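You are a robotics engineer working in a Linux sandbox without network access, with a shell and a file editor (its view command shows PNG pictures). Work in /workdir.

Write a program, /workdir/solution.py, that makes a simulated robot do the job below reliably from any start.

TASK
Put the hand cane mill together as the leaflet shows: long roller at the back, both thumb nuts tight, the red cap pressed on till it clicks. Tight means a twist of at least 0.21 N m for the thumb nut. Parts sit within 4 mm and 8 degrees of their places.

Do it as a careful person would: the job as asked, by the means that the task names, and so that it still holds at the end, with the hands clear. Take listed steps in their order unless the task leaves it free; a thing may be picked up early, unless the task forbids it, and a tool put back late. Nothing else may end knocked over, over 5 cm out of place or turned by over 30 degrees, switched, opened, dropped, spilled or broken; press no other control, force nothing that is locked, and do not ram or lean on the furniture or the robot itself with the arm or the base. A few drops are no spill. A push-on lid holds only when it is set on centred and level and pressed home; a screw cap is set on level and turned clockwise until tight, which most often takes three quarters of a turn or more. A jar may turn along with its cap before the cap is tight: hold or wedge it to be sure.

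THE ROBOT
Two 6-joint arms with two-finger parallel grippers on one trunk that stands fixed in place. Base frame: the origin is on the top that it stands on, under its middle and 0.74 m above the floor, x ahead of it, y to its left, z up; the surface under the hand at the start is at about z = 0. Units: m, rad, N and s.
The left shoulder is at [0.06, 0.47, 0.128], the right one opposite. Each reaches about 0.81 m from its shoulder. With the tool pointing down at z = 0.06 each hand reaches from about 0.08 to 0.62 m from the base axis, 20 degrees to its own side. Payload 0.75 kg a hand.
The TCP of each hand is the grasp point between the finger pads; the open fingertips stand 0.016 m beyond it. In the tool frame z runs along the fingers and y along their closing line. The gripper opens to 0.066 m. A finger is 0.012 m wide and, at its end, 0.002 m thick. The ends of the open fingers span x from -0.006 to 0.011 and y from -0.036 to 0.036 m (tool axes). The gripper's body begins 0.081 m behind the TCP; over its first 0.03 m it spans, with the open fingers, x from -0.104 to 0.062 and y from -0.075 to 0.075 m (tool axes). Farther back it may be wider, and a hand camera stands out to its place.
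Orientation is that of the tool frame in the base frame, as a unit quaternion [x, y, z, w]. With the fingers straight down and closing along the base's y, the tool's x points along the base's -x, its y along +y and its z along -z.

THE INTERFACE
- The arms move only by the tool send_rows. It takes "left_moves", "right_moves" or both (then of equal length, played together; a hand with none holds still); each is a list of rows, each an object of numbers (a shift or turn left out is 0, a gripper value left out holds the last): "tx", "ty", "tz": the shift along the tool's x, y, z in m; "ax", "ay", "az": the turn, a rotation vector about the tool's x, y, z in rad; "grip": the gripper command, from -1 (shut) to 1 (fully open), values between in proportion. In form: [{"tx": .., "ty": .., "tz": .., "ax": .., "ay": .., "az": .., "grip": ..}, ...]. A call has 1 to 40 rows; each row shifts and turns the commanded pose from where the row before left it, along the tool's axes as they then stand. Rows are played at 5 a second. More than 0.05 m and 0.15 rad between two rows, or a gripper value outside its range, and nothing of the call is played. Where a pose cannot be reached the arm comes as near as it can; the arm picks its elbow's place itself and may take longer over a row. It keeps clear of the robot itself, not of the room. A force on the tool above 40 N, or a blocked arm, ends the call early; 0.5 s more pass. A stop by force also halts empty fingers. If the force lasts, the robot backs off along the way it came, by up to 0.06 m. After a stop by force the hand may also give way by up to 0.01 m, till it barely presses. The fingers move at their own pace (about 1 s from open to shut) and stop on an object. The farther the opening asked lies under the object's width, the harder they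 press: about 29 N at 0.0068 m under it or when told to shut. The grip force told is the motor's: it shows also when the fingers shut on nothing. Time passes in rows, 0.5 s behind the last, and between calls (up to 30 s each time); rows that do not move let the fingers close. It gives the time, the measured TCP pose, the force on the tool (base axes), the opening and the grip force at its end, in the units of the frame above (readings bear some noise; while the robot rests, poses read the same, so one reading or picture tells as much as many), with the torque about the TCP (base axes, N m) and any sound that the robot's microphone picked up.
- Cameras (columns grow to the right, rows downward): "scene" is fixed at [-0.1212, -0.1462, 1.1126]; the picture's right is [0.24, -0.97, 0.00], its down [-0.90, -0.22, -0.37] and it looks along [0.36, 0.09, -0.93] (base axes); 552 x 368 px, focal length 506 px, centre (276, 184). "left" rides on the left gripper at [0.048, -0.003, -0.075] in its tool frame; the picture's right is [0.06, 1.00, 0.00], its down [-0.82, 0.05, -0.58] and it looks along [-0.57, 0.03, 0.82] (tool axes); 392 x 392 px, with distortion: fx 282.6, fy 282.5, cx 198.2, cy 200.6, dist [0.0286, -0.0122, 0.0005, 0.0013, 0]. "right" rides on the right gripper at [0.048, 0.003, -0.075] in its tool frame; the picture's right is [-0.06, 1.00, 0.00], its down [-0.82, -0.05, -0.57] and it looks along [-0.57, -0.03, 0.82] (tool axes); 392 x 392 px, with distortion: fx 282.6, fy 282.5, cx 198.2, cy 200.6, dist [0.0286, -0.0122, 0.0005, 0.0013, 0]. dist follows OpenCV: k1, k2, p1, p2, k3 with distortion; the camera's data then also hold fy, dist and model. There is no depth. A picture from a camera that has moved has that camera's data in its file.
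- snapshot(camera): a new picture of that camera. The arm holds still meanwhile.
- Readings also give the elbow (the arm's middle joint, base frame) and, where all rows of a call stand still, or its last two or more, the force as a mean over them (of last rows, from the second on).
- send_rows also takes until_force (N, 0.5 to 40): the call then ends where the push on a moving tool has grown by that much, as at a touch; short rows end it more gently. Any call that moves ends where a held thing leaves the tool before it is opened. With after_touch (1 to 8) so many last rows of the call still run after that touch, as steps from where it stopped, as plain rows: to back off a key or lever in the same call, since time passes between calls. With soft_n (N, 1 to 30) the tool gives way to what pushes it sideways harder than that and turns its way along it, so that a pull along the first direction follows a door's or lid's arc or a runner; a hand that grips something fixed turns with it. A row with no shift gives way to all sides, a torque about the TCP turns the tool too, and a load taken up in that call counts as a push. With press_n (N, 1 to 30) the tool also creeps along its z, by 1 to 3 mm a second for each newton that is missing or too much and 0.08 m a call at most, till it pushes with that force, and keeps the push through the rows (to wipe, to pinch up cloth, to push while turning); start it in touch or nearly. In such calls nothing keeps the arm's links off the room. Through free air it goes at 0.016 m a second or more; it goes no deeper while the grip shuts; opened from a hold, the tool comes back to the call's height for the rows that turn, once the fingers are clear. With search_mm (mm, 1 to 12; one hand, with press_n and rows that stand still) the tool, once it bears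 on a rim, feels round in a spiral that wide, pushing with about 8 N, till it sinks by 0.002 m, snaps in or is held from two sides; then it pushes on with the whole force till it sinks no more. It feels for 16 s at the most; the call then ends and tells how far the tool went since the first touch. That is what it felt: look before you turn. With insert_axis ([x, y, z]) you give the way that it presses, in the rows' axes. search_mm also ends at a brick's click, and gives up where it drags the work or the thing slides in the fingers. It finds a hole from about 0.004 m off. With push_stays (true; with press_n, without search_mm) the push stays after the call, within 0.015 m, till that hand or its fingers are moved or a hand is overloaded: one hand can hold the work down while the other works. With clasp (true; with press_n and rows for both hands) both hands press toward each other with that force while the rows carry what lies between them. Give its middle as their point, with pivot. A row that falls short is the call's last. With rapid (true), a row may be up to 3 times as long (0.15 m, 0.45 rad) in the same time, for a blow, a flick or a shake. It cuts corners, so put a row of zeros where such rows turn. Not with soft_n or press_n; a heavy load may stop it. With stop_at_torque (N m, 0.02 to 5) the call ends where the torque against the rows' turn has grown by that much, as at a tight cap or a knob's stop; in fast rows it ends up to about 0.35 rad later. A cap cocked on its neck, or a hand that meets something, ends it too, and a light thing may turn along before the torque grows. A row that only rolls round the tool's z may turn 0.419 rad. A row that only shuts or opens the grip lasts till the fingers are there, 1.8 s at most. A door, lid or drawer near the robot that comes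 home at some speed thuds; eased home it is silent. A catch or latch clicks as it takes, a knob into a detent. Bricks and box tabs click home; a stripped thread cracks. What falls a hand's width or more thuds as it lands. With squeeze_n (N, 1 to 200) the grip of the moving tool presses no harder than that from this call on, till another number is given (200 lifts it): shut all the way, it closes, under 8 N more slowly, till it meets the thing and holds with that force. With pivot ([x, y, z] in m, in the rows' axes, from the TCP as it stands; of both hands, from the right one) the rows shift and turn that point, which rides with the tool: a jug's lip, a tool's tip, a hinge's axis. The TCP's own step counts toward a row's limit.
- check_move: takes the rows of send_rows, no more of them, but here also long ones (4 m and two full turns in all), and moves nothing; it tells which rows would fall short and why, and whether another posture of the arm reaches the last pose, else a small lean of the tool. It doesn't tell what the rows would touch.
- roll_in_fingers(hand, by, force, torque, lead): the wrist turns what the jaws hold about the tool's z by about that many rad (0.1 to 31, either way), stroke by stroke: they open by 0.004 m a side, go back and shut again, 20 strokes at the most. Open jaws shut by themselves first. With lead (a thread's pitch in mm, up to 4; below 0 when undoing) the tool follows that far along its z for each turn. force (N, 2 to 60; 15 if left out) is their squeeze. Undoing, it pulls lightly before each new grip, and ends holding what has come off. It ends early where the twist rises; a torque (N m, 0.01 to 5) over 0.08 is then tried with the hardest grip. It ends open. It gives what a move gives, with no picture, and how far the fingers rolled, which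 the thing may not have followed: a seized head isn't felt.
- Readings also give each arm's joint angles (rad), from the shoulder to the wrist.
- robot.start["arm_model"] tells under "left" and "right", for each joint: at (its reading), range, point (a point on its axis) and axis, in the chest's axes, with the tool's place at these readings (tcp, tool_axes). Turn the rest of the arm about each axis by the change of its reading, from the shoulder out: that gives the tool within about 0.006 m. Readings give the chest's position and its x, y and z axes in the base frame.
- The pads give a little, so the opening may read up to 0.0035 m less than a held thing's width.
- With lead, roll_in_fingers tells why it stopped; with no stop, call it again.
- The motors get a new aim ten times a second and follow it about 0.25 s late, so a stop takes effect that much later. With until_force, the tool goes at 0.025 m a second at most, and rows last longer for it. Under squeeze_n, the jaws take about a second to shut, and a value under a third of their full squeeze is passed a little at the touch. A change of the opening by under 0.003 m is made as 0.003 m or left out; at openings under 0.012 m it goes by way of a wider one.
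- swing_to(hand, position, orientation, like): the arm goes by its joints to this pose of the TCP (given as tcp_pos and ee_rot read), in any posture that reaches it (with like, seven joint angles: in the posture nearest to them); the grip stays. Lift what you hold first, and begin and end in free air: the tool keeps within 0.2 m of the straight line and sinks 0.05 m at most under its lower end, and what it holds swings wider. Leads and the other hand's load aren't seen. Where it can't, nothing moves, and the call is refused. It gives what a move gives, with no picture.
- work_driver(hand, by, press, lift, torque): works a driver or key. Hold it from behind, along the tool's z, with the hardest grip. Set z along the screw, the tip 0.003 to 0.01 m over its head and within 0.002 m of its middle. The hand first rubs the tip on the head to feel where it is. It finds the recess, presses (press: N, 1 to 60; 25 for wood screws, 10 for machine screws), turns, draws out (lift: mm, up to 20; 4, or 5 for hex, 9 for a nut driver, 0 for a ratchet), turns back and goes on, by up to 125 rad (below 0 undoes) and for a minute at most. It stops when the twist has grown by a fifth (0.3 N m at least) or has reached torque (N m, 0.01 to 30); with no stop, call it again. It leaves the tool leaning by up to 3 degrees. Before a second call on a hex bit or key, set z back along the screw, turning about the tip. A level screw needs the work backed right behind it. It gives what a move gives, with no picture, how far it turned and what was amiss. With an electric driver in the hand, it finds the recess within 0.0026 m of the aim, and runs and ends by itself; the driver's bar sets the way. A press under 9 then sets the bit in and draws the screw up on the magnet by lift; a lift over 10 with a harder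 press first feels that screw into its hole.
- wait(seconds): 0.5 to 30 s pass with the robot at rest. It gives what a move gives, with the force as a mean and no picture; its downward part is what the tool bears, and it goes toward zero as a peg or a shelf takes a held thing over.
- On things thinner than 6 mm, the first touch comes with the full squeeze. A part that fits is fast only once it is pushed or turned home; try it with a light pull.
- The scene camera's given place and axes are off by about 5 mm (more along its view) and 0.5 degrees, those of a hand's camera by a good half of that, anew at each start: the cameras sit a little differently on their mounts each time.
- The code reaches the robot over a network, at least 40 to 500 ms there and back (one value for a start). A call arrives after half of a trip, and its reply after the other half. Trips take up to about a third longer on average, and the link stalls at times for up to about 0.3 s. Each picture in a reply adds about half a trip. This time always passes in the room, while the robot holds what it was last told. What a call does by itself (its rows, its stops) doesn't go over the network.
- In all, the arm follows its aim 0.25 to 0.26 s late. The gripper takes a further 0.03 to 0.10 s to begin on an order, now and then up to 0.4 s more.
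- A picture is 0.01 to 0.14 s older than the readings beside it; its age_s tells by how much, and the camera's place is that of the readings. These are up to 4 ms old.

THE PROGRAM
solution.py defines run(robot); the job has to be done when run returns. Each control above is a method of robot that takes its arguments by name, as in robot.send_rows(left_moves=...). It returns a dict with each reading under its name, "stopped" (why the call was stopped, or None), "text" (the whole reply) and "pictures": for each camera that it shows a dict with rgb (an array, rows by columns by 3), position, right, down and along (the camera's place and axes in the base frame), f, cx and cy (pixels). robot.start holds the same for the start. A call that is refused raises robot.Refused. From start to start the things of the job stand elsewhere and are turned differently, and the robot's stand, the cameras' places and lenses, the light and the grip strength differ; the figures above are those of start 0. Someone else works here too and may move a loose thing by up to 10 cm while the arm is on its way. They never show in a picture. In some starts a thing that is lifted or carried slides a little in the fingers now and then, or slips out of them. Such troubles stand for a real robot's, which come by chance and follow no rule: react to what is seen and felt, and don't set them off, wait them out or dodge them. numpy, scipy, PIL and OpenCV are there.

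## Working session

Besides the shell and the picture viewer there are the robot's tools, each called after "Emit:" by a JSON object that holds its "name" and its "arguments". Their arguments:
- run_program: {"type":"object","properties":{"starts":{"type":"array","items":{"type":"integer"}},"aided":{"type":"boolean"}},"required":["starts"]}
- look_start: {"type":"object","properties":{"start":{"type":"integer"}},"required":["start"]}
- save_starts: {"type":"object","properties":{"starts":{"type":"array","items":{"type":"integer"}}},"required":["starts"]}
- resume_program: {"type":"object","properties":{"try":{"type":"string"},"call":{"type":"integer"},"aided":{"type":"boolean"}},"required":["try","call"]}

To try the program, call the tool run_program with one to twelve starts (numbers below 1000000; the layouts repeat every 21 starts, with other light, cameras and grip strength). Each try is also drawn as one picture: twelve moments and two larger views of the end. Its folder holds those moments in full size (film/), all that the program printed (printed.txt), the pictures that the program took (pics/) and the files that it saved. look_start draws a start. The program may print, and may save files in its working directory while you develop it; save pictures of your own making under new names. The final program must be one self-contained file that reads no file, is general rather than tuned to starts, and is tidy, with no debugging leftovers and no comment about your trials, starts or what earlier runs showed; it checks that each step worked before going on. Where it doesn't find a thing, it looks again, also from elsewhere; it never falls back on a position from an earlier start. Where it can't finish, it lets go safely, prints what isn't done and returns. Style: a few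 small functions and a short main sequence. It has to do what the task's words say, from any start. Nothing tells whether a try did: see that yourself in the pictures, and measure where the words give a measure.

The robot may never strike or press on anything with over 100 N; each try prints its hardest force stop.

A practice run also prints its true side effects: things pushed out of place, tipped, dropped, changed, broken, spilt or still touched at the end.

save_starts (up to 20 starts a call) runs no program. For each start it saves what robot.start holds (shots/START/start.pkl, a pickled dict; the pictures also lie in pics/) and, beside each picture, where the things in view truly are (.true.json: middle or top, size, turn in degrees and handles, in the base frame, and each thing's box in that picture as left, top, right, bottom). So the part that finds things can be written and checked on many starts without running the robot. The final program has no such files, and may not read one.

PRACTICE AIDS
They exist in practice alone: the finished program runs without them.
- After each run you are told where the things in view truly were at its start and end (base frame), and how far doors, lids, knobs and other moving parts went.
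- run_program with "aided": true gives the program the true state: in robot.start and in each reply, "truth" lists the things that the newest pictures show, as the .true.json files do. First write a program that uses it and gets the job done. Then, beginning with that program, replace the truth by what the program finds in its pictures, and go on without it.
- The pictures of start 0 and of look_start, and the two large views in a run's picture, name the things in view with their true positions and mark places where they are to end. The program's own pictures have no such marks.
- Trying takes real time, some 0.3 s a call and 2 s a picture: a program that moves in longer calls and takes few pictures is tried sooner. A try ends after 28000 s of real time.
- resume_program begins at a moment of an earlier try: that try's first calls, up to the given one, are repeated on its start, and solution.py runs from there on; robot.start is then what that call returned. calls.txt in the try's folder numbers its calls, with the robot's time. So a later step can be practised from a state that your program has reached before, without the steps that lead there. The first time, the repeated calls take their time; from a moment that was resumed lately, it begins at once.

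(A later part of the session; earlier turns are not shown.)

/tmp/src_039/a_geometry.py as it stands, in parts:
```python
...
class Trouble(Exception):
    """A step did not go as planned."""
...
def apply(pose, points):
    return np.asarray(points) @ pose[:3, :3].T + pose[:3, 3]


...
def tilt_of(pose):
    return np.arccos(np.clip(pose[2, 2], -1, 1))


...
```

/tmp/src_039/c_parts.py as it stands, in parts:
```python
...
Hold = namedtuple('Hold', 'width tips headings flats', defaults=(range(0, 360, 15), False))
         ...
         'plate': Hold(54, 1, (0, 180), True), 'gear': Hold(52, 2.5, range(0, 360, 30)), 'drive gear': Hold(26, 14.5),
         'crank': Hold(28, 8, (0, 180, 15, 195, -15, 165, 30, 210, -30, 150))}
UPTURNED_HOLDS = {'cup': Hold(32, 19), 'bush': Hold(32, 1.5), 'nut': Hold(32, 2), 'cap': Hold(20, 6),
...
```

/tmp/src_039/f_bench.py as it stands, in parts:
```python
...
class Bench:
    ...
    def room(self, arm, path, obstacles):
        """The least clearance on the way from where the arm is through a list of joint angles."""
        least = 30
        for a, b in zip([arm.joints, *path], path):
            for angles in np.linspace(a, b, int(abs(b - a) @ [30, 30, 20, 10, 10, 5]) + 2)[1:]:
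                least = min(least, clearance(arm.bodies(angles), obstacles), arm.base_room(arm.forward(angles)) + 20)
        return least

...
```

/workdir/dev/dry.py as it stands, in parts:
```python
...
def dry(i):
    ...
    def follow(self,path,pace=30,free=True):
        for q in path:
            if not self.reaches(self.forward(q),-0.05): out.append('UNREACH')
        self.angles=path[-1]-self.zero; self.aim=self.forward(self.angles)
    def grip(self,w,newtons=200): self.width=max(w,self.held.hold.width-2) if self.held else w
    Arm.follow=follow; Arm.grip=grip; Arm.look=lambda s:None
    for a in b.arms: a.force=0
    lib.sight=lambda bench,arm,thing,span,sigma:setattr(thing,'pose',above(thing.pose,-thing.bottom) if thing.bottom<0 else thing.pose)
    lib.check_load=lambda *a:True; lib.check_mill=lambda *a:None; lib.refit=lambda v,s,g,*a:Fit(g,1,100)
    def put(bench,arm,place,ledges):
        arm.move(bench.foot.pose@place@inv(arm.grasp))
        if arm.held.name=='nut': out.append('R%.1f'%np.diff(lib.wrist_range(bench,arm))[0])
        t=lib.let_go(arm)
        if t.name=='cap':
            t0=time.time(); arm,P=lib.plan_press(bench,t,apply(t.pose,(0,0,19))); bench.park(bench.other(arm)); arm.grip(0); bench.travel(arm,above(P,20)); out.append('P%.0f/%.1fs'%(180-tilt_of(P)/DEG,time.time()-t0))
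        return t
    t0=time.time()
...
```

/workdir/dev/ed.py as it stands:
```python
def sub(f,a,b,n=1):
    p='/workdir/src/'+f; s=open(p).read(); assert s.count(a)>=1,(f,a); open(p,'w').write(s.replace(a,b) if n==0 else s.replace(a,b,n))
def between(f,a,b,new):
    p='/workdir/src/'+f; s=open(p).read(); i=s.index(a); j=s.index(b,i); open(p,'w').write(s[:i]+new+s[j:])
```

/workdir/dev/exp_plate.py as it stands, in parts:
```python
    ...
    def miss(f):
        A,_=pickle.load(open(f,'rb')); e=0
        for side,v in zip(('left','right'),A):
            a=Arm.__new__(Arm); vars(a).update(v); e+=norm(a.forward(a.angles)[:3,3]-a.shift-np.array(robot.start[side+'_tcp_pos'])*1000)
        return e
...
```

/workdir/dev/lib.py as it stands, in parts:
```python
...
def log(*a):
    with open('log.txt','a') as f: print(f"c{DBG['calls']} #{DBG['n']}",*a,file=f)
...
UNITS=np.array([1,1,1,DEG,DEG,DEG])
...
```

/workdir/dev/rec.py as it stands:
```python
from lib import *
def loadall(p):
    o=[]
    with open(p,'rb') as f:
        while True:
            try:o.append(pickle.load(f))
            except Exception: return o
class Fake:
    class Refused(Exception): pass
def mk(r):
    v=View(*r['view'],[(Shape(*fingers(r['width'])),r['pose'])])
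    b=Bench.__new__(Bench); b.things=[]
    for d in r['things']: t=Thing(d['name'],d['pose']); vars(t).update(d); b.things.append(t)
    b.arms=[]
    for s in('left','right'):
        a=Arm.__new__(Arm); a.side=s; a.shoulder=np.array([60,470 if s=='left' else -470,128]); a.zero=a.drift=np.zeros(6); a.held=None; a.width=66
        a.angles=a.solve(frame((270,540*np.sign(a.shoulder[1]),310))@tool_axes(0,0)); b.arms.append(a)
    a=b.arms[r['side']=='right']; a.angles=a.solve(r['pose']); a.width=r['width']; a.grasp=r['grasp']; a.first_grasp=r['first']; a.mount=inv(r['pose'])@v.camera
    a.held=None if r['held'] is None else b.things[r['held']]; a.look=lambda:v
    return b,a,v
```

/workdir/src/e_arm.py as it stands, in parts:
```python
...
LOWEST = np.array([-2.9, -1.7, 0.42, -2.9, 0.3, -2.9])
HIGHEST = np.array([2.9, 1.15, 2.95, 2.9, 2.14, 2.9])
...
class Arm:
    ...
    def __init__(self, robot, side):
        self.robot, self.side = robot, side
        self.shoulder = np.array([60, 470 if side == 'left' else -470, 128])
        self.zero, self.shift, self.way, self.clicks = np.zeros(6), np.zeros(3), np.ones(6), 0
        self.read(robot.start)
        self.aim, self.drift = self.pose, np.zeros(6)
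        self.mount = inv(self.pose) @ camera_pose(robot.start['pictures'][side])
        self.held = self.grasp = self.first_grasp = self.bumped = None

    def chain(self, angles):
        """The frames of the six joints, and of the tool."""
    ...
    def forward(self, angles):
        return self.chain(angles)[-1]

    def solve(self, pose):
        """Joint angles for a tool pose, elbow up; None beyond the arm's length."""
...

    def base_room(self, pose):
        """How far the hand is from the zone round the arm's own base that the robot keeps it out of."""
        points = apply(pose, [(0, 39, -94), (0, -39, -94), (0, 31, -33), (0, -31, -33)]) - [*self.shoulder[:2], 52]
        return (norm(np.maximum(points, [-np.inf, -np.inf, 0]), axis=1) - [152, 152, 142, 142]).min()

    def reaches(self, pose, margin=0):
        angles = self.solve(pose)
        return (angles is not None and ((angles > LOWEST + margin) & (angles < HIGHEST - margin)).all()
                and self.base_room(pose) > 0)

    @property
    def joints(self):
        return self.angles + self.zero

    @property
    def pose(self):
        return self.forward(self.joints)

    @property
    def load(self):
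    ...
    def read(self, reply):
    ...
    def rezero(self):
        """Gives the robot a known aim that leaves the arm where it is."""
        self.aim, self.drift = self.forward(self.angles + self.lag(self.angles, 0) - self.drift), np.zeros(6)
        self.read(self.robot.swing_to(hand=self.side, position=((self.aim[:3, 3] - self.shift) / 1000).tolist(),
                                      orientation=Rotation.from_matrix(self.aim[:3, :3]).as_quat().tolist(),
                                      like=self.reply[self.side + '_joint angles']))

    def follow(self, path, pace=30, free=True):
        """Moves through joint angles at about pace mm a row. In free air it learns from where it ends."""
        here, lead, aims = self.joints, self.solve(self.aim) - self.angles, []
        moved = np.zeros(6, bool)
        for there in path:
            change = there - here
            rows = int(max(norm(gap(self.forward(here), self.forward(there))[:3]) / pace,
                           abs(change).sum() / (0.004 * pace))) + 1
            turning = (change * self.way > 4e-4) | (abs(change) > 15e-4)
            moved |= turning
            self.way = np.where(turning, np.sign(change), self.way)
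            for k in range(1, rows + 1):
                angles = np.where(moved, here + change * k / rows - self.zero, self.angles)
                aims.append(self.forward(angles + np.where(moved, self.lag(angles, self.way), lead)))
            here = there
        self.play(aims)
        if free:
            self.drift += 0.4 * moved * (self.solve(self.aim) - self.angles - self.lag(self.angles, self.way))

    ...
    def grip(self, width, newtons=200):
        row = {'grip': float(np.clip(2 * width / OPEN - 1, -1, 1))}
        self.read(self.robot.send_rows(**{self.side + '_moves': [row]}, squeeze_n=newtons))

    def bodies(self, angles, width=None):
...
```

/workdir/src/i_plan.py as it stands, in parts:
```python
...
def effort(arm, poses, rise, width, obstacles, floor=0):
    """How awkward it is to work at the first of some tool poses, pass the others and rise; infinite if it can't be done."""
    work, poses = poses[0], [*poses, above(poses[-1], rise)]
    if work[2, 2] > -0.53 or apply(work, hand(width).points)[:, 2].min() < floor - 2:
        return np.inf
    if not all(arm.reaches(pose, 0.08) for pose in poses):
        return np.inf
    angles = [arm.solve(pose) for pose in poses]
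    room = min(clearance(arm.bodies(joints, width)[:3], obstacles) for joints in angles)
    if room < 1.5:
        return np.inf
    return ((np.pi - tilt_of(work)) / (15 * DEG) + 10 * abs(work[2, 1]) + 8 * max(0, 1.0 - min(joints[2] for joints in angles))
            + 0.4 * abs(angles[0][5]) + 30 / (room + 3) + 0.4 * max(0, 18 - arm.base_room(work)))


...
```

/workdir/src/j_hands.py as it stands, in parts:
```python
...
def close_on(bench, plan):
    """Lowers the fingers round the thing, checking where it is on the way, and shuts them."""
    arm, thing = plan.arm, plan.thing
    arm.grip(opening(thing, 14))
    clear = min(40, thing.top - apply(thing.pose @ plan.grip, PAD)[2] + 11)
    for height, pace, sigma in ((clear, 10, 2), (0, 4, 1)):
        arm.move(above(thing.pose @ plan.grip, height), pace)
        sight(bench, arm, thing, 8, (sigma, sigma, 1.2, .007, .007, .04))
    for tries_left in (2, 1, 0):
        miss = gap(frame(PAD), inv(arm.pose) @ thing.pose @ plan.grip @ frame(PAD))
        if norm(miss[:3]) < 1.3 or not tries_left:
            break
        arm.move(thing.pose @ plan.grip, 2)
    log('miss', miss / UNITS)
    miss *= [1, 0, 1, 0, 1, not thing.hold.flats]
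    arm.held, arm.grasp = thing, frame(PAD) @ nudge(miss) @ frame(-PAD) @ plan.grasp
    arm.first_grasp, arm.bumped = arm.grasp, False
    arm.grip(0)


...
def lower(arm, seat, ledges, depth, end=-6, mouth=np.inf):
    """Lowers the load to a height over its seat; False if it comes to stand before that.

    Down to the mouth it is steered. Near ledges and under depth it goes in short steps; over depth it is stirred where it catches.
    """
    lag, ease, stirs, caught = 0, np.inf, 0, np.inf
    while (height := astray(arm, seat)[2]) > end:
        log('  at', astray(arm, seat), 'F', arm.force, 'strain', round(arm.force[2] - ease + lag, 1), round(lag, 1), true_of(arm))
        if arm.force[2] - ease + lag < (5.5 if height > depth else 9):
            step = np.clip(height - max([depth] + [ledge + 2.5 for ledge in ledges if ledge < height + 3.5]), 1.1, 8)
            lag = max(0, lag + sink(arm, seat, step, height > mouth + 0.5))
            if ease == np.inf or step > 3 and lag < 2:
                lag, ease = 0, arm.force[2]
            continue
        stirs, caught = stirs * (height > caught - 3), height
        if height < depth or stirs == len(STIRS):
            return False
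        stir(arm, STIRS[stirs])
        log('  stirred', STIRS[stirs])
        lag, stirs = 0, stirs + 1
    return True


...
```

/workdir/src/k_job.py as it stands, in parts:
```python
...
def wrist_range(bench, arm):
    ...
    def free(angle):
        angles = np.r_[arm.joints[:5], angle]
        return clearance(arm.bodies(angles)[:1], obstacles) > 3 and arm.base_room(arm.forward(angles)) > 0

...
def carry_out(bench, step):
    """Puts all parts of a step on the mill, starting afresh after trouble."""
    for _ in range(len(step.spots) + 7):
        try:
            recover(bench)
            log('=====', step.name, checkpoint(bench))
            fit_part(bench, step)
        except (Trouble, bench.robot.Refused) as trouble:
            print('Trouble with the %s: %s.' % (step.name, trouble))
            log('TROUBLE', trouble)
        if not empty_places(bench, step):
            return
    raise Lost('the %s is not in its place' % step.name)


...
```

```bash
cd /workdir/dev; export OMP_NUM_THREADS=1 OPENBLAS_NUM_THREADS=1; cat > e2.py <<'EOF'
from ed import *
between('e_arm.py','    def base_room(','    @property\n    def joints','''    def base_room(self, angles):
        """How far the hand is from the zone round the arm's own base that the robot keeps it out of."""
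        points = apply(self.forward(angles - self.zero), [(0, 39, -94), (0, -39, -94), (0, 31, -33), (0, -31, -33)])
        return (norm(np.maximum(points - [*self.shoulder[:2], 52], [-np.inf, -np.inf, 0]), axis=1) - [157, 157, 147, 147]).min()

    def reaches(self, pose, margin=0):
        angles = self.solve(pose)
        return (angles is not None and ((angles > LOWEST + margin) & (angles < HIGHEST - margin)).all()
                and self.base_room(angles) > 0)

''')
sub('f_bench.py','arm.base_room(arm.forward(angles)) + 20','arm.base_room(angles) + 22')
sub('k_job.py','arm.base_room(arm.forward(angles)) > 0','arm.base_room(angles) > 0')
sub('i_plan.py','''    return ((np.pi - tilt_of(work)) / (15 * DEG) + 10 * abs(work[2, 1]) + 8 * max(0, 1.0 - min(joints[2] for joints in angles))
            + 0.4 * abs(angles[0][5]) + 30 / (room + 3) + 0.4 * max(0, 18 - arm.base_room(work)))''','''    failures = sum(norm((work - pose)[:2, 3]) < 25 and abs(work - pose)[:3, :3].max() < 0.3 for pose in arm.mishaps)
    return ((np.pi - tilt_of(work)) / (15 * DEG) + 10 * abs(work[2, 1]) + 8 * max(0, 1.0 - min(joints[2] for joints in angles))
            + 0.4 * abs(angles[0][5]) + 30 / (room + 3) + 0.4 * max(0, 15 - arm.base_room(angles[0])) + 2.5 * failures)''')
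sub('e_arm.py',"        self.held = self.grasp = self.first_grasp = self.bumped = None\n","        self.held = self.grasp = self.first_grasp = self.bumped = None\n        self.mishaps = []\n")
sub('e_arm.py','''        self.read(self.robot.swing_to(hand=self.side, position=((self.aim[:3, 3] - self.shift) / 1000).tolist(),
                                      orientation=Rotation.from_matrix(self.aim[:3, :3]).as_quat().tolist(),
                                      like=self.reply[self.side + '_joint angles']))
''','''        with suppress(self.robot.Refused):
            self.read(self.robot.swing_to(hand=self.side, position=((self.aim[:3, 3] - self.shift) / 1000).tolist(),
                                          orientation=Rotation.from_matrix(self.aim[:3, :3]).as_quat().tolist(),
                                          like=self.reply[self.side + '_joint angles']))
''')
sub('e_arm.py','''        if free:
            self.drift +=''','''        log('FAR', free, (self.pose - self.forward(here))[:3, 3]) if norm((self.pose - self.forward(here))[:3, 3]) > 7 else 0
        if free and norm((self.pose - self.forward(here))[:3, 3]) > 11:
            self.rezero()
        elif free:
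            self.drift +=''')
sub('e_arm.py','''        self.read(self.robot.send_rows(**{self.side + '_moves': [row]}, squeeze_n=newtons))
''','''        for _ in range(2):
            self.read(self.robot.send_rows(**{self.side + '_moves': [row]}, squeeze_n=newtons))
            if not self.reply['stopped']:
                return
            self.rezero()
''')
sub('j_hands.py','''    log('miss', miss / UNITS)
''','''    log('miss', miss / UNITS)
    if norm(miss[:3]) > 4.5:
        raise Trouble('the fingers do not get round the %s' % thing.name)
''')
sub('j_hands.py','height > mouth + 0.5','height > mouth - 1.5')
sub('c_parts.py',"'crank': Hold(28, 8,","'crank': Hold(28, 9.5,")
sub('k_job.py','''    """Puts all parts of a step on the mill, starting afresh after trouble."""
''','''    """Puts all parts of a step on the mill; after trouble it starts afresh, and rather in another posture."""
    for arm in bench.arms:
        arm.mishaps.clear()
''')
sub('k_job.py','''            log('TROUBLE', trouble)
''','''            log('TROUBLE', trouble)
            for arm in bench.arms:
                arm.mishaps.append(arm.pose)
''')
EOF
python3 e2.py; grep -n "base_room" ../src/*; grep -n "Arm.__new__" *.py | cut -c1-80; sed -n 1,30p sv.py
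```

```text
../src/e_arm.py:56:    def base_room(self, angles):
../src/e_arm.py:64:                and self.base_room(angles) > 0)
../src/f_bench.py:93:                least = min(least, clearance(arm.bodies(angles), obstacles), arm.base_room(angles) + 22)
../src/i_plan.py:58:            + 0.4 * abs(angles[0][5]) + 30 / (room + 3) + 0.4 * max(0, 15 - arm.base_room(angles[0])) + 2.5 * failures)
../src/k_job.py:53:        return clearance(arm.bodies(angles)[:1], obstacles) > 3 and arm.base_room(angles) > 0
an22.py:11:        a=Arm.__new__(Arm); a.shoulder=np.array([60,470 if side=='lef
an30.py:18:        a=Arm.__new__(Arm); a.shoulder=np.array([60,470 if s=='left' 
br.py:4:  a=Arm.__new__(Arm); a.shoulder=np.array([60,-470,128])
exp_plate.py:9:            a=Arm.__new__(Arm); vars(a).update(v); e+=norm(a.forw
fr.py:3:    a=Arm.__new__(Arm); a.side=s; a.shoulder=np.array([60,470 if s=='lef
rec.py:16:        a=Arm.__new__(Arm); a.side=s; a.shoulder=np.array([60,470 if s
from lib import *
class Fake:
    def __init__(s,st): s.start=st
def tlist(T): return [] if not T else T['things'] if isinstance(T,dict) else T
def load_survey(path):
    D=pickle.load(open(path+'/survey.pkl','rb')); st=D['start']
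    st['pictures']={s:dict(position=[0,0,0],right=[1,0,0],down=[0,1,0],along=[0,0,1]) for s in('left','right')}
    b=Bench(Fake(st))
    for a,(z,m),q in zip(b.arms,D['arms'],D['scene']['angles']): a.zero,a.mount,a.angles=z,m,q
    b.things=[Thing(n,p) for n,p in D['things']]
    truth=[]
    for T in [st['truth'],D['scene']['truth']]+[r['truth'] for r in D['rec']]:
        for t in tlist(T):
            if not any(t['name']==o['name'] and norm(np.subtract(t['centre'],o['centre']))<.005 for o in truth): truth.append(t)
    D['truth']=truth; return b,D
def view_of(b,r):
    a=b.arms[r['side']=='right']; pose=a.forward(r['angles']+a.zero)
    return View(r['pic'],pose@a.mount,[(Shape(*fingers(r['width'])),pose)])
RUNS=sorted(glob.glob('/workdir/runs/028_start*'),key=lambda p:int(p.split('start')[1]))
```

```bash
cd /workdir/dev; export OMP_NUM_THREADS=1 OPENBLAS_NUM_THREADS=1; sed -i 's|    lib.check_load=lambda \*a:True; lib.check_mill|    lib.outlook=lambda b,a,g:g; lib.lower=lambda arm,seat,*a,**k: arm.move(seat@inv(arm.grasp))\n    lib.check_load=lambda *a:True; lib.check_mill|' dry.py; sed -i 's/a.held=None; a.width=66/a.held=None; a.width=66; a.mishaps=[]/' rec.py; ls -d ../runs/028_start* | wc -l; (python3 dry.py 0 1 2 3 4 5 > /tmp/d1.txt 2>&1 &) ; python3 dry.py 6 7 8 9 10 11 > /tmp/d2.txt 2>&1; sleep 20; cat /tmp/d1.txt /tmp/d2.txt
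```

```text
12
start0 cu:r14/36 bu:r11/0 bu:r12/12 bu:l16/24 sh:l8/24 [SHIFT gear] ge:r6/0 sh:r9/24 lo:l11/36 sp:r6/0 sp:l6/12 pl:r8/0 nu:r7/0 R5.5 [SHIFT nut] nu:r10/12 nu:r10/0 R5.5 dr:r5/0 ge:r8/0 ge:r9/0 cr:r6/0 ca:l16/36 P0/0.5s 21
start1 cu:r11/12 bu:r10/0 bu:r12/12 bu:r15/24 sh:l6/24 sh:l11/36 lo:l10/36 sp:l6/0 sp:r8/24 pl:r8/0 nu:r7/0 R5.5 nu:r7/0 R5.5 dr:r5/0 ge:r8/0 FAILED 'NoneType' object has no attribute 'middle' 16
start3 cu:l7/0 bu:l9/0 bu:l9/0 bu:l12/12 sh:l6/12 [SHIFT spacer] sp:l3/0 sh:l7/24 lo:l6/12 sp:l4/0 sp:r4/0 pl:r8/0 nu:r7/0 R5.5 nu:r11/0 R5.5 dr:r5/0 ge:r8/0 ge:r8/0 cr:r6/0 ca:l11/12 P0/0.8s 24
start5 cu:l7/0 bu:l9/0 bu:l9/0 bu:l13/12 sh:l2/0 sh:l6/12 lo:l8/24 sp:l4/0 sp:l10/24 pl:r8/0 nu:r7/0 R5.5 [SHIFT nut] nu:r7/0 nu:l9/0 R5.5 dr:r6/0 ge:r8/0 ge:r15/36 cr:r7/0 ca:l11/12 P0/0.8s 24
start7 cu:l8/0 bu:l9/0 bu:l9/0 bu:l13/12 sh:l3/0 sh:l4/0 lo:l3/0 sp:l4/0 sp:l18/50 pl:r17/36 nu:r13/0 R5.5 [SHIFT nut] nu:r5/0 nu:l7/0 R5.5 dr:l11/36 ge:l10/12 [SHIFT gear] ge:r8/0 ge:l8/0 cr:r14/45 ca:l8/0 P0/0.4s 20
start8 cu:l13/24 bu:r10/0 bu:l14/24 bu:l16/36 sh:l7/24 sh:l12/45 lo:l9/36 sp:r4/0 sp:r6/12 pl:r8/0 nu:r7/0 R5.5 nu:r7/0 R5.5 dr:r5/0 ge:r8/0 ge:r8/0 cr:r11/12 ca:l16/36 P0/0.6s 17
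start10 cu:l7/0 bu:l9/0 bu:l9/0 bu:l9/0 sh:l2/0 sh:l7/24 lo:l4/0 sp:l4/0 sp:l8/12 pl:r12/24 nu:r7/0 R5.5 [SHIFT nut] nu:r7/0 nu:l9/0 R5.5 dr:r9/24 ge:r9/0 ge:l10/0 cr:r11/24 ca:l8/0 P0/0.5s 23
start13 cu:r12/24 bu:r10/0 bu:r15/24 bu:l16/36 sh:r7/24 sh:l11/45 lo:l10/36 sp:r4/0 sp:r11/36 pl:r8/0 [SHIFT nut] nu:r12/12 nu:r7/0 R5.5 [SHIFT nut] nu:r12/36 nu:r7/0 R5.5 dr:r5/0 ge:r8/0 ge:r9/0 cr:r7/0 ca:l16/36 P0/0.6s 25
start17 cu:l9/12 bu:l9/0 bu:l10/0 bu:l12/12 sh:l4/12 sh:l7/24 lo:l7/12 sp:l4/0 sp:l12/36 pl:r13/24 nu:r7/0 R5.5 [SHIFT nut] nu:r4/0 nu:l7/0 R5.5 dr:r9/24 ge:r11/12 ge:r15/36 cr:r11/24 ca:l14/24 P12/0.4s 20
start18 cu:l7/0 bu:l9/0 bu:r10/0 bu:l10/0 sh:l2/0 sh:l4/0 lo:l3/0 sp:l4/0 sp:r8/12 pl:r12/24 nu:r7/0 R5.5 [SHIFT nut] nu:r6/0 nu:l8/0 R5.5 dr:r8/12 ge:r11/0 ge:r15/36 cr:r9/12 ca:l11/12 P0/0.6s 21
start19 cu:l8/0 bu:l9/0 bu:l10/0 bu:r11/12 sh:l2/0 sh:l3/0 lo:l6/12 sp:l4/0 sp:l6/0 pl:r15/36 nu:r7/0 R5.5 [SHIFT nut] nu:r6/0 nu:l7/0 R5.5 dr:r12/36 ge:l12/12 ge:r13/24 cr:r13/24 ca:l12/12 P0/0.5s 21
start20 cu:r11/12 bu:r9/0 bu:r11/0 bu:r11/0 sh:r5/12 sh:l7/24 lo:l9/36 sp:r4/0 sp:r6/12 pl:r8/0 nu:r7/0 R5.5 nu:r13/0 R5.5 dr:r5/0 ge:r8/0 ge:r8/0 cr:r5/0 ca:l16/36 P0/0.6s 24
```

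Emit:
{"name": "run_program", "arguments": {"starts": [36,37,38,39,40,41,42,43,45,47,49,50], "aided": true}}

```text
start 36: the program ran to its end; ended at 2781 s after 1380 calls; force stops 0; side effects: none; picture: runs/041_start36/film.png
truly, at the start (base frame, m): mill foot middle [0.234, 0.077, 0.061], turned -105.0 degrees; bush middle [0.176, 0.269, 0.011], turned 60.0 degrees; long roller middle [0.501, 0.346, 0.07], turned -22.0 degrees; drive gear middle [0.101, -0.27, 0.012], turned 90.0 degrees; bush middle [0.421, 0.002, 0.011], turned 151.0 degrees; short roller middle [0.343, 0.505, 0.052], turned -121.0 degrees; gear middle [0.228, -0.355, 0.008], turned 98.0 degrees; bush middle [0.446, 0.062, 0.011], turned 76.0 degrees; short roller middle [0.382, 0.225, 0.059], turned -94.0 degrees; gear middle [0.214, -0.477, 0.008], turned 154.0 degrees; spacer middle [0.441, 0.158, 0.034], turned -140.0 degrees; spacer middle [0.322, 0.419, 0.034], turned 82.0 degrees; strainer cup middle [0.041, 0.264, 0.015], turned 94.0 degrees; bearing plate middle [0.418, -0.298, 0.018], turned -77.0 degrees; crank middle [0.225, -0.238, 0.032], turned 162.0 degrees; thumb nut middle [0.235, -0.133, 0.008], turned -90.0 degrees
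truly, at the end (base frame, m): mill foot middle [0.234, 0.077, 0.061], turned -105.0 degrees; drive gear middle [0.265, 0.069, 0.122], turned 78.0 degrees; short roller middle [0.252, 0.114, 0.073], turned -150.0 degrees; gear middle [0.252, 0.114, 0.117], turned 29.0 degrees; short roller middle [0.231, 0.037, 0.073], turned -151.0 degrees; gear middle [0.231, 0.036, 0.117], turned -154.0 degrees; strainer cup middle [0.211, 0.083, 0.031], turned 139.0 degrees; bearing plate middle [0.253, 0.071, 0.103], turned -105.0 degrees; crank middle [0.301, 0.061, 0.164], turned -13.0 degrees; thumb nut middle [0.225, -0.029, 0.115], turned -85.0 degrees; thumb nut middle [0.28, 0.174, 0.115], turned 79.0 degrees; crank cap middle [0.264, 0.068, 0.159], turned -154.0 degrees; roller block middle [0.387, 0.305, 0.013], turned -94.0 degrees; plate rest middle [0.418, -0.298, 0.007], turned -77.0 degrees
Trouble with the bush: the left arm stopped short.
Trouble with the bush: the bush is not where it should be.
Trouble with the gear: the gear is not where it should be.
Trouble with the gear: no way to take the gear to its place.
Trouble with the cap: the cap does not sit in its place.
Trouble with the cap: the cap does not sit in its place.
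Trouble with the cap: the cap does not sit in its place.
Trouble with the cap: the cap does not sit in its place.
The mill is put together.

start 37: the program ran to its end; ended at 2052 s after 1050 calls; force stops 0; side effects: none; picture: runs/041_start37/film.png
truly, at the start (base frame, m): mill foot middle [0.168, -0.124, 0.061], turned -89.0 degrees; bush middle [0.102, 0.234, 0.011], turned -84.0 degrees; long roller middle [0.503, 0.219, 0.07], turned 16.0 degrees; drive gear middle [0.328, -0.124, 0.012], turned -7.0 degrees; bush middle [0.113, 0.061, 0.011], turned -35.0 degrees; short roller middle [0.476, 0.33, 0.052], turned -110.0 degrees; gear middle [0.411, -0.112, 0.008], turned -173.0 degrees; bush middle [0.179, 0.107, 0.011], turned 137.0 degrees; short roller middle [0.507, 0.152, 0.052], turned 86.0 degrees; gear middle [0.293, -0.595, 0.008], turned 138.0 degrees; spacer middle [0.437, 0.025, 0.034], turned -81.0 degrees; spacer middle [0.307, 0.003, 0.034], turned -67.0 degrees; strainer cup middle [0.296, 0.347, 0.015], turned -155.0 degrees; bearing plate middle [0.403, -0.461, 0.018], turned -90.0 degrees; crank middle [0.016, -0.292, 0.032], turned 1.0 degrees; thumb nut middle [0.386, -0.238, 0.008], turned -70.0 degrees
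truly, at the end (base frame, m): mill foot middle [0.168, -0.124, 0.061], turned -89.0 degrees; drive gear middle [0.199, -0.123, 0.122], turned 0.0 degrees; short roller middle [0.176, -0.084, 0.073], turned -165.0 degrees; gear middle [0.176, -0.084, 0.117], turned -73.0 degrees; short roller middle [0.177, -0.163, 0.073], turned 16.0 degrees; gear middle [0.177, -0.163, 0.117], turned -74.0 degrees; strainer cup middle [0.144, -0.125, 0.031], turned -154.0 degrees; bearing plate middle [0.188, -0.123, 0.103], turned -90.0 degrees; crank middle [0.236, -0.123, 0.164], turned 1.0 degrees; thumb nut middle [0.188, -0.229, 0.115], turned -49.0 degrees; thumb nut middle [0.186, -0.019, 0.115], turned -132.0 degrees; crank cap middle [0.199, -0.123, 0.159], turned -152.0 degrees; plate rest middle [0.403, -0.461, 0.007], turned -90.0 degrees
Trouble with the bush: the bush is not where it should be.
Trouble with the bush: the fingers do not get round the bush.
The mill is put together.

start 38: the program ran to its end; ended at 2683 s after 1321 calls; force stops 1, the hardest at 40 N; side effects: none; picture: runs/041_start38/film.png
truly, at the start (base frame, m): mill foot middle [0.381, 0.024, 0.061], turned 78.0 degrees; bush middle [0.078, 0.178, 0.011], turned -82.0 degrees; long roller middle [0.481, 0.417, 0.07], turned -10.0 degrees; drive gear middle [0.11, -0.213, 0.012], turned -41.0 degrees; bush middle [0.239, -0.003, 0.011], turned -14.0 degrees; short roller middle [0.29, 0.426, 0.052], turned 9.0 degrees; gear middle [0.24, -0.244, 0.008], turned -135.0 degrees; bush middle [0.471, 0.242, 0.011], turned -68.0 degrees; short roller middle [0.517, 0.331, 0.052], turned 44.0 degrees; gear middle [0.182, -0.342, 0.008], turned -132.0 degrees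; spacer middle [0.169, 0.118, 0.034], turned -14.0 degrees; spacer middle [0.238, 0.535, 0.034], turned -52.0 degrees; strainer cup middle [0.193, 0.183, 0.015], turned 177.0 degrees; bearing plate middle [0.438, -0.304, 0.018], turned -84.0 degrees; crank middle [0.242, -0.48, 0.032], turned -118.0 degrees; thumb nut middle [0.241, -0.126, 0.008], turned 159.0 degrees
truly, at the end (base frame, m): mill foot middle [0.381, 0.024, 0.061], turned 78.0 degrees; long roller middle [0.352, 0.031, 0.091], turned -14.0 degrees; drive gear middle [0.352, 0.031, 0.122], turned -104.0 degrees; short roller middle [0.383, 0.066, 0.073], turned -58.0 degrees; gear middle [0.383, 0.066, 0.117], turned 124.0 degrees; short roller middle [0.365, -0.013, 0.073], turned -58.0 degrees; gear middle [0.365, -0.012, 0.117], turned 122.0 degrees; spacer middle [0.385, 0.13, 0.064], turned 21.0 degrees; spacer middle [0.34, -0.075, 0.064], turned 87.0 degrees; strainer cup middle [0.406, 0.018, 0.031], turned -154.0 degrees; bearing plate middle [0.363, 0.029, 0.103], turned 78.0 degrees; crank middle [0.315, 0.04, 0.164], turned 166.0 degrees; thumb nut middle [0.34, -0.074, 0.115], turned -9.0 degrees; thumb nut middle [0.384, 0.131, 0.115], turned 157.0 degrees; crank cap middle [0.352, 0.031, 0.159], turned -42.0 degrees; roller block middle [0.4, 0.33, 0.013], turned -90.0 degrees
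Trouble with the bush: the bush is not where it should be.
Trouble with the gear: the right arm stopped short.
Trouble with the cap: the cap does not go in.
Trouble with the cap: the left arm stopped short.
The mill is put together.

start 39: the program ran to its end; ended at 2250 s after 975 calls; force stops 0; side effects: none; picture: runs/041_start39/film.png
truly, at the start (base frame, m): mill foot middle [0.22, 0.06, 0.061], turned 126.0 degrees; bush middle [0.301, -0.129, 0.011], turned -90.0 degrees; long roller middle [0.4, 0.28, 0.077], turned -90.0 degrees; drive gear middle [0.412, -0.149, 0.012], turned -6.0 degrees; bush middle [0.472, 0.451, 0.011], turned 105.0 degrees; short roller middle [0.29, 0.29, 0.052], turned 29.0 degrees; gear middle [0.111, -0.294, 0.008], turned -6.0 degrees; bush middle [0.554, 0.342, 0.011], turned 5.0 degrees; short roller middle [0.524, 0.277, 0.052], turned 156.0 degrees; spacer middle [0.415, -0.002, 0.034], turned -5.0 degrees; spacer middle [0.411, 0.113, 0.034], turned 127.0 degrees; strainer cup middle [0.069, 0.253, 0.015], turned -141.0 degrees; bearing plate middle [0.415, -0.322, 0.018], turned -94.0 degrees; thumb nut middle [0.32, -0.272, 0.008], turned 136.0 degrees; thumb nut middle [0.261, -0.183, 0.008], turned -105.0 degrees; crank cap middle [0.114, 0.33, 0.009], turned -4.0 degrees
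truly, at the end (base frame, m): mill foot middle [0.234, 0.074, 0.061], turned 135.0 degrees; long roller middle [0.213, 0.052, 0.091], turned -136.0 degrees; drive gear middle [0.412, -0.149, 0.012], turned -6.0 degrees; short roller middle [0.202, 0.096, 0.073], turned 30.0 degrees; gear middle [0.111, -0.294, 0.008], turned -6.0 degrees; short roller middle [0.258, 0.04, 0.073], turned 29.0 degrees; gear middle [0.192, -0.445, 0.008], turned -102.0 degrees; spacer middle [0.295, -0.014, 0.064], turned 20.0 degrees; spacer middle [0.147, 0.136, 0.064], turned 100.0 degrees; bearing plate middle [0.221, 0.061, 0.103], turned 135.0 degrees; crank middle [0.269, -0.373, 0.032], turned 12.0 degrees; thumb nut middle [0.294, -0.014, 0.115], turned 169.0 degrees; thumb nut middle [0.261, -0.183, 0.008], turned -105.0 degrees; crank cap middle [0.114, 0.33, 0.009], turned -4.0 degrees; plate rest middle [0.415, -0.322, 0.007], turned -94.0 degrees; roller block middle [0.4, 0.28, 0.013], turned -90.0 degrees
Trouble with the nut: the nut does not get tight.
Trouble with the nut: no way to take the nut to its place.
Stopped: the nut does not show anywhere. Not done: nut, drive gear, gear, crank, cap.

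start 40: the program ran to its end; ended at 2003 s after 1000 calls; force stops 0; side effects: none; picture: runs/041_start40/film.png
truly, at the start (base frame, m): mill foot middle [0.234, 0.118, 0.061], turned 99.0 degrees; bush middle [0.405, -0.038, 0.011], turned -113.0 degrees; long roller middle [0.547, 0.264, 0.07], turned -42.0 degrees; drive gear middle [0.311, -0.448, 0.012], turned 99.0 degrees; bush middle [0.239, 0.489, 0.011], turned 107.0 degrees; short roller middle [0.273, 0.325, 0.022], turned 88.0 degrees; gear middle [0.229, -0.099, 0.008], turned -136.0 degrees; bush middle [0.396, 0.113, 0.011], turned 148.0 degrees; short roller middle [0.459, 0.195, 0.052], turned 51.0 degrees; gear middle [0.498, -0.315, 0.008], turned 153.0 degrees; spacer middle [0.487, 0.361, 0.034], turned 172.0 degrees; spacer middle [0.45, 0.426, 0.034], turned -17.0 degrees; strainer cup middle [0.105, 0.177, 0.015], turned 141.0 degrees; bearing plate middle [0.39, -0.236, 0.018], turned -76.0 degrees; crank middle [0.187, -0.291, 0.032], turned -87.0 degrees; thumb nut middle [0.217, -0.174, 0.008], turned -129.0 degrees
truly, at the end (base frame, m): mill foot middle [0.234, 0.118, 0.061], turned 99.0 degrees; long roller middle [0.204, 0.113, 0.091], turned -82.0 degrees; drive gear middle [0.204, 0.114, 0.122], turned -172.0 degrees; short roller middle [0.22, 0.156, 0.073], turned 23.0 degrees; gear middle [0.221, 0.156, 0.117], turned -157.0 degrees; gear middle [0.233, 0.078, 0.117], turned -156.0 degrees; strainer cup middle [0.259, 0.122, 0.031], turned -70.0 degrees; bearing plate middle [0.215, 0.115, 0.103], turned 99.0 degrees; crank middle [0.167, 0.108, 0.164], turned -171.0 degrees; thumb nut middle [0.231, 0.012, 0.115], turned -153.0 degrees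; thumb nut middle [0.199, 0.219, 0.115], turned 12.0 degrees; crank cap middle [0.204, 0.113, 0.159], turned -16.0 degrees; roller block middle [0.4, 0.28, 0.013], turned -90.0 degrees; plate rest middle [0.389, -0.236, 0.007], turned -76.0 degrees
The mill is put together.

start 41: the program ran to its end; ended at 1819 s after 989 calls; force stops 0; side effects: none; picture: runs/041_start41/film.png
truly, at the start (base frame, m): mill foot middle [0.191, -0.131, 0.061], turned 83.0 degrees; bush middle [0.423, -0.167, 0.011], turned -5.0 degrees; long roller middle [0.318, 0.116, 0.07], turned -48.0 degrees; drive gear middle [0.351, -0.113, 0.012], turned -165.0 degrees; bush middle [0.22, 0.059, 0.011], turned -5.0 degrees; short roller middle [0.517, 0.237, 0.052], turned -80.0 degrees; gear middle [0.487, -0.375, 0.008], turned 132.0 degrees; bush middle [0.089, 0.054, 0.011], turned -101.0 degrees; short roller middle [0.346, -0.006, 0.052], turned -86.0 degrees; gear middle [0.251, -0.476, 0.008], turned -28.0 degrees; spacer middle [0.341, -0.206, 0.034], turned -84.0 degrees; spacer middle [0.41, -0.036, 0.034], turned -34.0 degrees; strainer cup middle [0.076, 0.111, 0.015], turned -19.0 degrees; bearing plate middle [0.361, -0.359, 0.018], turned -95.0 degrees; thumb nut middle [0.23, -0.35, 0.008], turned -101.0 degrees; thumb nut middle [0.154, -0.364, 0.008], turned -129.0 degrees
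truly, at the end (base frame, m): mill foot middle [0.191, -0.131, 0.061], turned 83.0 degrees; long roller middle [0.161, -0.127, 0.091], turned -97.0 degrees; drive gear middle [0.161, -0.127, 0.122], turned -97.0 degrees; gear middle [0.179, -0.169, 0.117], turned -112.0 degrees; short roller middle [0.178, -0.169, 0.073], turned -112.0 degrees; gear middle [0.188, -0.09, 0.117], turned 7.0 degrees; strainer cup middle [0.216, -0.133, 0.031], turned -109.0 degrees; bearing plate middle [0.172, -0.129, 0.103], turned 83.0 degrees; crank middle [0.124, -0.123, 0.164], turned 173.0 degrees; thumb nut middle [0.184, -0.024, 0.115], turned -82.0 degrees; thumb nut middle [0.16, -0.233, 0.115], turned -123.0 degrees; crank cap middle [0.161, -0.127, 0.159], turned 86.0 degrees; plate rest middle [0.361, -0.359, 0.007], turned -95.0 degrees
Trouble with the long roller: the fingers hold the roller by its corners.
The mill is put together.

start 42: the program ran to its end; ended at 2129 s after 1034 calls; force stops 0; side effects: none; picture: runs/041_start42/film.png
truly, at the start (base frame, m): mill foot middle [0.211, -0.147, 0.061], turned -79.0 degrees; long roller middle [0.32, 0.213, 0.07], turned -108.0 degrees; drive gear middle [0.188, -0.615, 0.012], turned 131.0 degrees; bush middle [0.341, 0.033, 0.011], turned -166.0 degrees; short roller middle [0.407, 0.332, 0.052], turned -135.0 degrees; gear middle [0.41, -0.113, 0.008], turned -144.0 degrees; bush middle [0.213, 0.056, 0.011], turned -115.0 degrees; short roller middle [0.428, -0.056, 0.022], turned 0.0 degrees; spacer middle [0.191, 0.113, 0.034], turned 53.0 degrees; spacer middle [0.495, -0.164, 0.034], turned -107.0 degrees; strainer cup middle [0.305, 0.145, 0.015], turned 32.0 degrees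; bearing plate middle [0.383, -0.403, 0.018], turned -81.0 degrees; crank middle [0.478, -0.345, 0.032], turned 88.0 degrees; thumb nut middle [0.166, -0.34, 0.008], turned 121.0 degrees; thumb nut middle [0.194, -0.453, 0.008], turned 106.0 degrees; crank cap middle [0.26, 0.283, 0.009], turned -166.0 degrees
truly, at the end (base frame, m): mill foot middle [0.211, -0.147, 0.061], turned -79.0 degrees; drive gear middle [0.241, -0.14, 0.122], turned -79.0 degrees; short roller middle [0.211, -0.106, 0.073], turned -154.0 degrees; gear middle [0.211, -0.106, 0.117], turned -153.0 degrees; short roller middle [0.226, -0.184, 0.073], turned -35.0 degrees; gear middle [0.226, -0.184, 0.117], turned 145.0 degrees; strainer cup middle [0.187, -0.15, 0.031], turned 2.0 degrees; bearing plate middle [0.23, -0.143, 0.103], turned -79.0 degrees; crank middle [0.278, -0.133, 0.164], turned 12.0 degrees; thumb nut middle [0.249, -0.246, 0.115], turned 93.0 degrees; thumb nut middle [0.21, -0.04, 0.115], turned -128.0 degrees; crank cap middle [0.241, -0.14, 0.159], turned 132.0 degrees; plate rest middle [0.383, -0.403, 0.007], turned -81.0 degrees
The mill is put together.

start 43: the program ran to its end; ended at 2157 s after 1042 calls; force stops 0; side effects: none; picture: runs/041_start43/film.png
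truly, at the start (base frame, m): mill foot middle [0.212, -0.112, 0.061], turned -84.0 degrees; bush middle [0.397, -0.045, 0.011], turned 10.0 degrees; long roller middle [0.461, 0.248, 0.022], turned -90.0 degrees; drive gear middle [0.302, -0.479, 0.012], turned 140.0 degrees; bush middle [0.182, 0.156, 0.011], turned -172.0 degrees; short roller middle [0.442, 0.331, 0.052], turned -112.0 degrees; gear middle [0.384, -0.121, 0.008], turned -29.0 degrees; bush middle [0.264, 0.073, 0.011], turned 95.0 degrees; short roller middle [0.224, 0.205, 0.022], turned -91.0 degrees; gear middle [0.306, -0.666, 0.008], turned 79.0 degrees; spacer middle [0.148, 0.266, 0.034], turned 138.0 degrees; spacer middle [0.423, 0.023, 0.034], turned 89.0 degrees; strainer cup middle [0.07, 0.056, 0.015], turned -153.0 degrees; bearing plate middle [0.435, -0.409, 0.018], turned -95.0 degrees; crank middle [0.122, -0.61, 0.032], turned 62.0 degrees; thumb nut middle [0.187, -0.366, 0.008], turned -159.0 degrees
truly, at the end (base frame, m): mill foot middle [0.212, -0.112, 0.061], turned -84.0 degrees; drive gear middle [0.242, -0.109, 0.122], turned -174.0 degrees; short roller middle [0.216, -0.072, 0.073], turned -159.0 degrees; gear middle [0.216, -0.072, 0.117], turned 21.0 degrees; short roller middle [0.224, -0.151, 0.073], turned -70.0 degrees; gear middle [0.224, -0.151, 0.117], turned -159.0 degrees; strainer cup middle [0.187, -0.115, 0.031], turned -123.0 degrees; bearing plate middle [0.23, -0.11, 0.103], turned -84.0 degrees; crank middle [0.279, -0.104, 0.164], turned 7.0 degrees; thumb nut middle [0.22, -0.006, 0.115], turned -123.0 degrees; thumb nut middle [0.242, -0.215, 0.115], turned -40.0 degrees; crank cap middle [0.242, -0.109, 0.159], turned 41.0 degrees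; plate rest middle [0.435, -0.409, 0.007], turned -95.0 degrees; roller block middle [0.332, 0.224, 0.013], turned -87.0 degrees
Trouble with the cap: the cap has shifted too far in the fingers.
Trouble with the cap: the cap left the fingers.
The mill is put together.

start 45: the program ran to its end; ended at 2259 s after 1037 calls; force stops 0; side effects: none; picture: runs/041_start45/film.png
truly, at the start (base frame, m): mill foot middle [0.136, -0.05, 0.061], turned -91.0 degrees; bush middle [0.275, 0.146, 0.011], turned -87.0 degrees; long roller middle [0.363, 0.215, 0.077], turned -82.0 degrees; drive gear middle [0.326, -0.15, 0.012], turned 90.0 degrees; bush middle [0.128, 0.249, 0.011], turned 102.0 degrees; short roller middle [0.462, 0.328, 0.022], turned 94.0 degrees; bush middle [0.181, 0.189, 0.011], turned 89.0 degrees; short roller middle [0.419, 0.025, 0.052], turned 21.0 degrees; gear middle [0.206, -0.394, 0.008], turned 73.0 degrees; spacer middle [0.498, 0.313, 0.034], turned -21.0 degrees; spacer middle [0.43, 0.448, 0.034], turned 89.0 degrees; strainer cup middle [0.207, 0.361, 0.015], turned 77.0 degrees; bearing plate middle [0.405, -0.325, 0.018], turned -90.0 degrees; crank middle [0.277, -0.26, 0.032], turned -111.0 degrees; thumb nut middle [0.251, -0.146, 0.008], turned -76.0 degrees; thumb nut middle [0.199, -0.228, 0.008], turned -88.0 degrees
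truly, at the end (base frame, m): mill foot middle [0.136, -0.05, 0.061], turned -91.0 degrees; drive gear middle [0.166, -0.051, 0.122], turned 87.0 degrees; short roller middle [0.142, -0.09, 0.073], turned -15.0 degrees; gear middle [0.142, -0.09, 0.117], turned -16.0 degrees; short roller middle [0.143, -0.011, 0.073], turned 16.0 degrees; gear middle [0.143, -0.011, 0.117], turned -166.0 degrees; strainer cup middle [0.112, -0.05, 0.031], turned 93.0 degrees; bearing plate middle [0.155, -0.052, 0.103], turned -91.0 degrees; crank middle [0.203, -0.053, 0.164], turned -2.0 degrees; thumb nut middle [0.157, 0.054, 0.115], turned -27.0 degrees; thumb nut middle [0.153, -0.156, 0.115], turned -111.0 degrees; crank cap middle [0.166, -0.051, 0.159], turned -43.0 degrees; plate rest middle [0.405, -0.325, 0.007], turned -90.0 degrees
The mill is put together.

start 47: the program ran to its end; ended at 2259 s after 1086 calls; force stops 0; side effects: none; picture: runs/041_start47/film.png
truly, at the start (base frame, m): mill foot middle [0.195, -0.002, 0.061], turned -109.0 degrees; bush middle [0.04, 0.173, 0.011], turned 49.0 degrees; long roller middle [0.566, 0.262, 0.07], turned 44.0 degrees; drive gear middle [0.369, -0.029, 0.012], turned 73.0 degrees; bush middle [0.435, 0.008, 0.011], turned -83.0 degrees; short roller middle [0.322, 0.493, 0.052], turned -22.0 degrees; gear middle [0.186, -0.405, 0.008], turned -179.0 degrees; bush middle [0.221, 0.337, 0.011], turned -63.0 degrees; short roller middle [0.366, 0.06, 0.022], turned -14.0 degrees; gear middle [0.294, -0.365, 0.008], turned 169.0 degrees; spacer middle [0.251, 0.259, 0.034], turned 50.0 degrees; spacer middle [0.459, 0.237, 0.034], turned 20.0 degrees; strainer cup middle [0.283,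 0.355, 0.015], turned -106.0 degrees; bearing plate middle [0.436, -0.246, 0.018], turned -93.0 degrees; thumb nut middle [0.207, -0.216, 0.008], turned -77.0 degrees; thumb nut middle [0.286, -0.26, 0.008], turned 7.0 degrees
truly, at the end (base frame, m): mill foot middle [0.195, -0.002, 0.061], turned -109.0 degrees; drive gear middle [0.225, -0.011, 0.122], turned 72.0 degrees; short roller middle [0.216, 0.034, 0.073], turned -64.0 degrees; gear middle [0.216, 0.034, 0.117], turned 116.0 degrees; short roller middle [0.19, -0.042, 0.073], turned 26.0 degrees; gear middle [0.19, -0.042, 0.117], turned -155.0 degrees; strainer cup middle [0.172, 0.007, 0.031], turned -136.0 degrees; bearing plate middle [0.214, -0.008, 0.103], turned -109.0 degrees; crank middle [0.261, -0.023, 0.164], turned -18.0 degrees; thumb nut middle [0.179, -0.108, 0.115], turned -85.0 degrees; thumb nut middle [0.248, 0.091, 0.115], turned -74.0 degrees; crank cap middle [0.225, -0.012, 0.159], turned 132.0 degrees; roller block middle [0.371, 0.256, 0.013], turned -83.0 degrees
Trouble with the bush: the bush is not where it should be.
The mill is put together.

start 49: the program ran to its end; ended at 2318 s after 1116 calls; force stops 0; side effects: none; picture: runs/041_start49/film.png
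truly, at the start (base frame, m): mill foot middle [0.195, 0.151, 0.061], turned -77.0 degrees; bush middle [0.616, 0.307, 0.011], turned 84.0 degrees; long roller middle [0.537, 0.369, 0.07], turned 99.0 degrees; drive gear middle [0.394, -0.093, 0.012], turned -85.0 degrees; bush middle [0.3, 0.524, 0.011], turned -110.0 degrees; short roller middle [0.507, 0.459, 0.022], turned 91.0 degrees; gear middle [0.401, 0.007, 0.008], turned 172.0 degrees; bush middle [0.192, 0.373, 0.011], turned -9.0 degrees; short roller middle [0.443, 0.148, 0.052], turned 178.0 degrees; gear middle [0.097, -0.315, 0.008], turned 149.0 degrees; spacer middle [0.544, 0.414, 0.01], turned 92.0 degrees; spacer middle [0.394, 0.582, 0.034], turned -125.0 degrees; strainer cup middle [0.379, 0.127, 0.015], turned 30.0 degrees; bearing plate middle [0.433, -0.26, 0.018], turned -91.0 degrees; crank middle [0.301, -0.282, 0.032], turned 38.0 degrees; thumb nut middle [0.116, -0.108, 0.008], turned 118.0 degrees
truly, at the end (base frame, m): mill foot middle [0.195, 0.151, 0.061], turned -77.0 degrees; drive gear middle [0.225, 0.158, 0.122], turned -78.0 degrees; short roller middle [0.212, 0.114, 0.073], turned -62.0 degrees; gear middle [0.211, 0.113, 0.117], turned 118.0 degrees; short roller middle [0.193, 0.191, 0.073], turned 117.0 degrees; gear middle [0.193, 0.192, 0.117], turned 28.0 degrees; strainer cup middle [0.172, 0.144, 0.031], turned 0.0 degrees; bearing plate middle [0.214, 0.156, 0.103], turned -77.0 degrees; crank middle [0.261, 0.166, 0.164], turned 12.0 degrees; thumb nut middle [0.19, 0.258, 0.115], turned 139.0 degrees; thumb nut middle [0.237, 0.053, 0.115], turned -27.0 degrees; crank cap middle [0.225, 0.158, 0.159], turned -91.0 degrees; roller block middle [0.4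, 0.38, 0.013], turned -90.0 degrees; plate rest middle [0.433, -0.26, 0.007], turned -91.0 degrees
Trouble with the spacer: the fingers do not get round the spacer.
Trouble with the spacer: the fingers do not get round the spacer.
Trouble with the gear: the right arm stopped short.
The mill is put together.

start 50: the program ran to its end; ended at 2171 s after 1101 calls; force stops 0; side effects: none; picture: runs/041_start50/film.png
truly, at the start (base frame, m): mill foot middle [0.223, -0.118, 0.061], turned -83.0 degrees; bush middle [0.493, 0.149, 0.011], turned 32.0 degrees; long roller middle [0.387, 0.179, 0.077], turned -90.0 degrees; drive gear middle [0.209, -0.337, 0.012], turned 172.0 degrees; bush middle [0.424, -0.083, 0.011], turned 100.0 degrees; short roller middle [0.329, 0.356, 0.052], turned -88.0 degrees; gear middle [0.358, -0.265, 0.008], turned -177.0 degrees; bush middle [0.257, 0.176, 0.011], turned 35.0 degrees; short roller middle [0.277, 0.092, 0.022], turned 90.0 degrees; gear middle [0.315, -0.521, 0.008], turned 10.0 degrees; spacer middle [0.378, -0.027, 0.034], turned 60.0 degrees; spacer middle [0.351, -0.1, 0.034], turned 105.0 degrees; strainer cup middle [0.262, 0.321, 0.015], turned -31.0 degrees; bearing plate middle [0.417, -0.441, 0.018], turned -92.0 degrees; crank middle [0.196, -0.495, 0.032], turned 79.0 degrees; thumb nut middle [0.28, -0.361, 0.008], turned 0.0 degrees
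truly, at the end (base frame, m): mill foot middle [0.223, -0.118, 0.061], turned -83.0 degrees; drive gear middle [0.254, -0.114, 0.122], turned -173.0 degrees; short roller middle [0.226, -0.078, 0.073], turned -157.0 degrees; gear middle [0.235, -0.157, 0.117], turned -159.0 degrees; short roller middle [0.235, -0.157, 0.073], turned 111.0 degrees; gear middle [0.226, -0.077, 0.117], turned 112.0 degrees; spacer middle [0.231, -0.011, 0.064], turned 75.0 degrees; spacer middle [0.254, -0.22, 0.064], turned 106.0 degrees; strainer cup middle [0.198, -0.122, 0.031], turned -121.0 degrees; bearing plate middle [0.242, -0.116, 0.103], turned -84.0 degrees; crank middle [0.292, -0.109, 0.163], turned 7.0 degrees; thumb nut middle [0.254, -0.22, 0.115], turned 4.0 degrees; thumb nut middle [0.23, -0.011, 0.115], turned -144.0 degrees; crank cap middle [0.254, -0.114, 0.16], turned -141.0 degrees; plate rest middle [0.417, -0.441, 0.007], turned -92.0 degrees
Trouble with the cap: the cap has shifted too far in the fingers.
Trouble with the cap: the cap left the fingers.
Trouble with the cap: the cap is not where it should be.
Trouble with the cap: the cap is not where it should be.
The mill is put together.
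```

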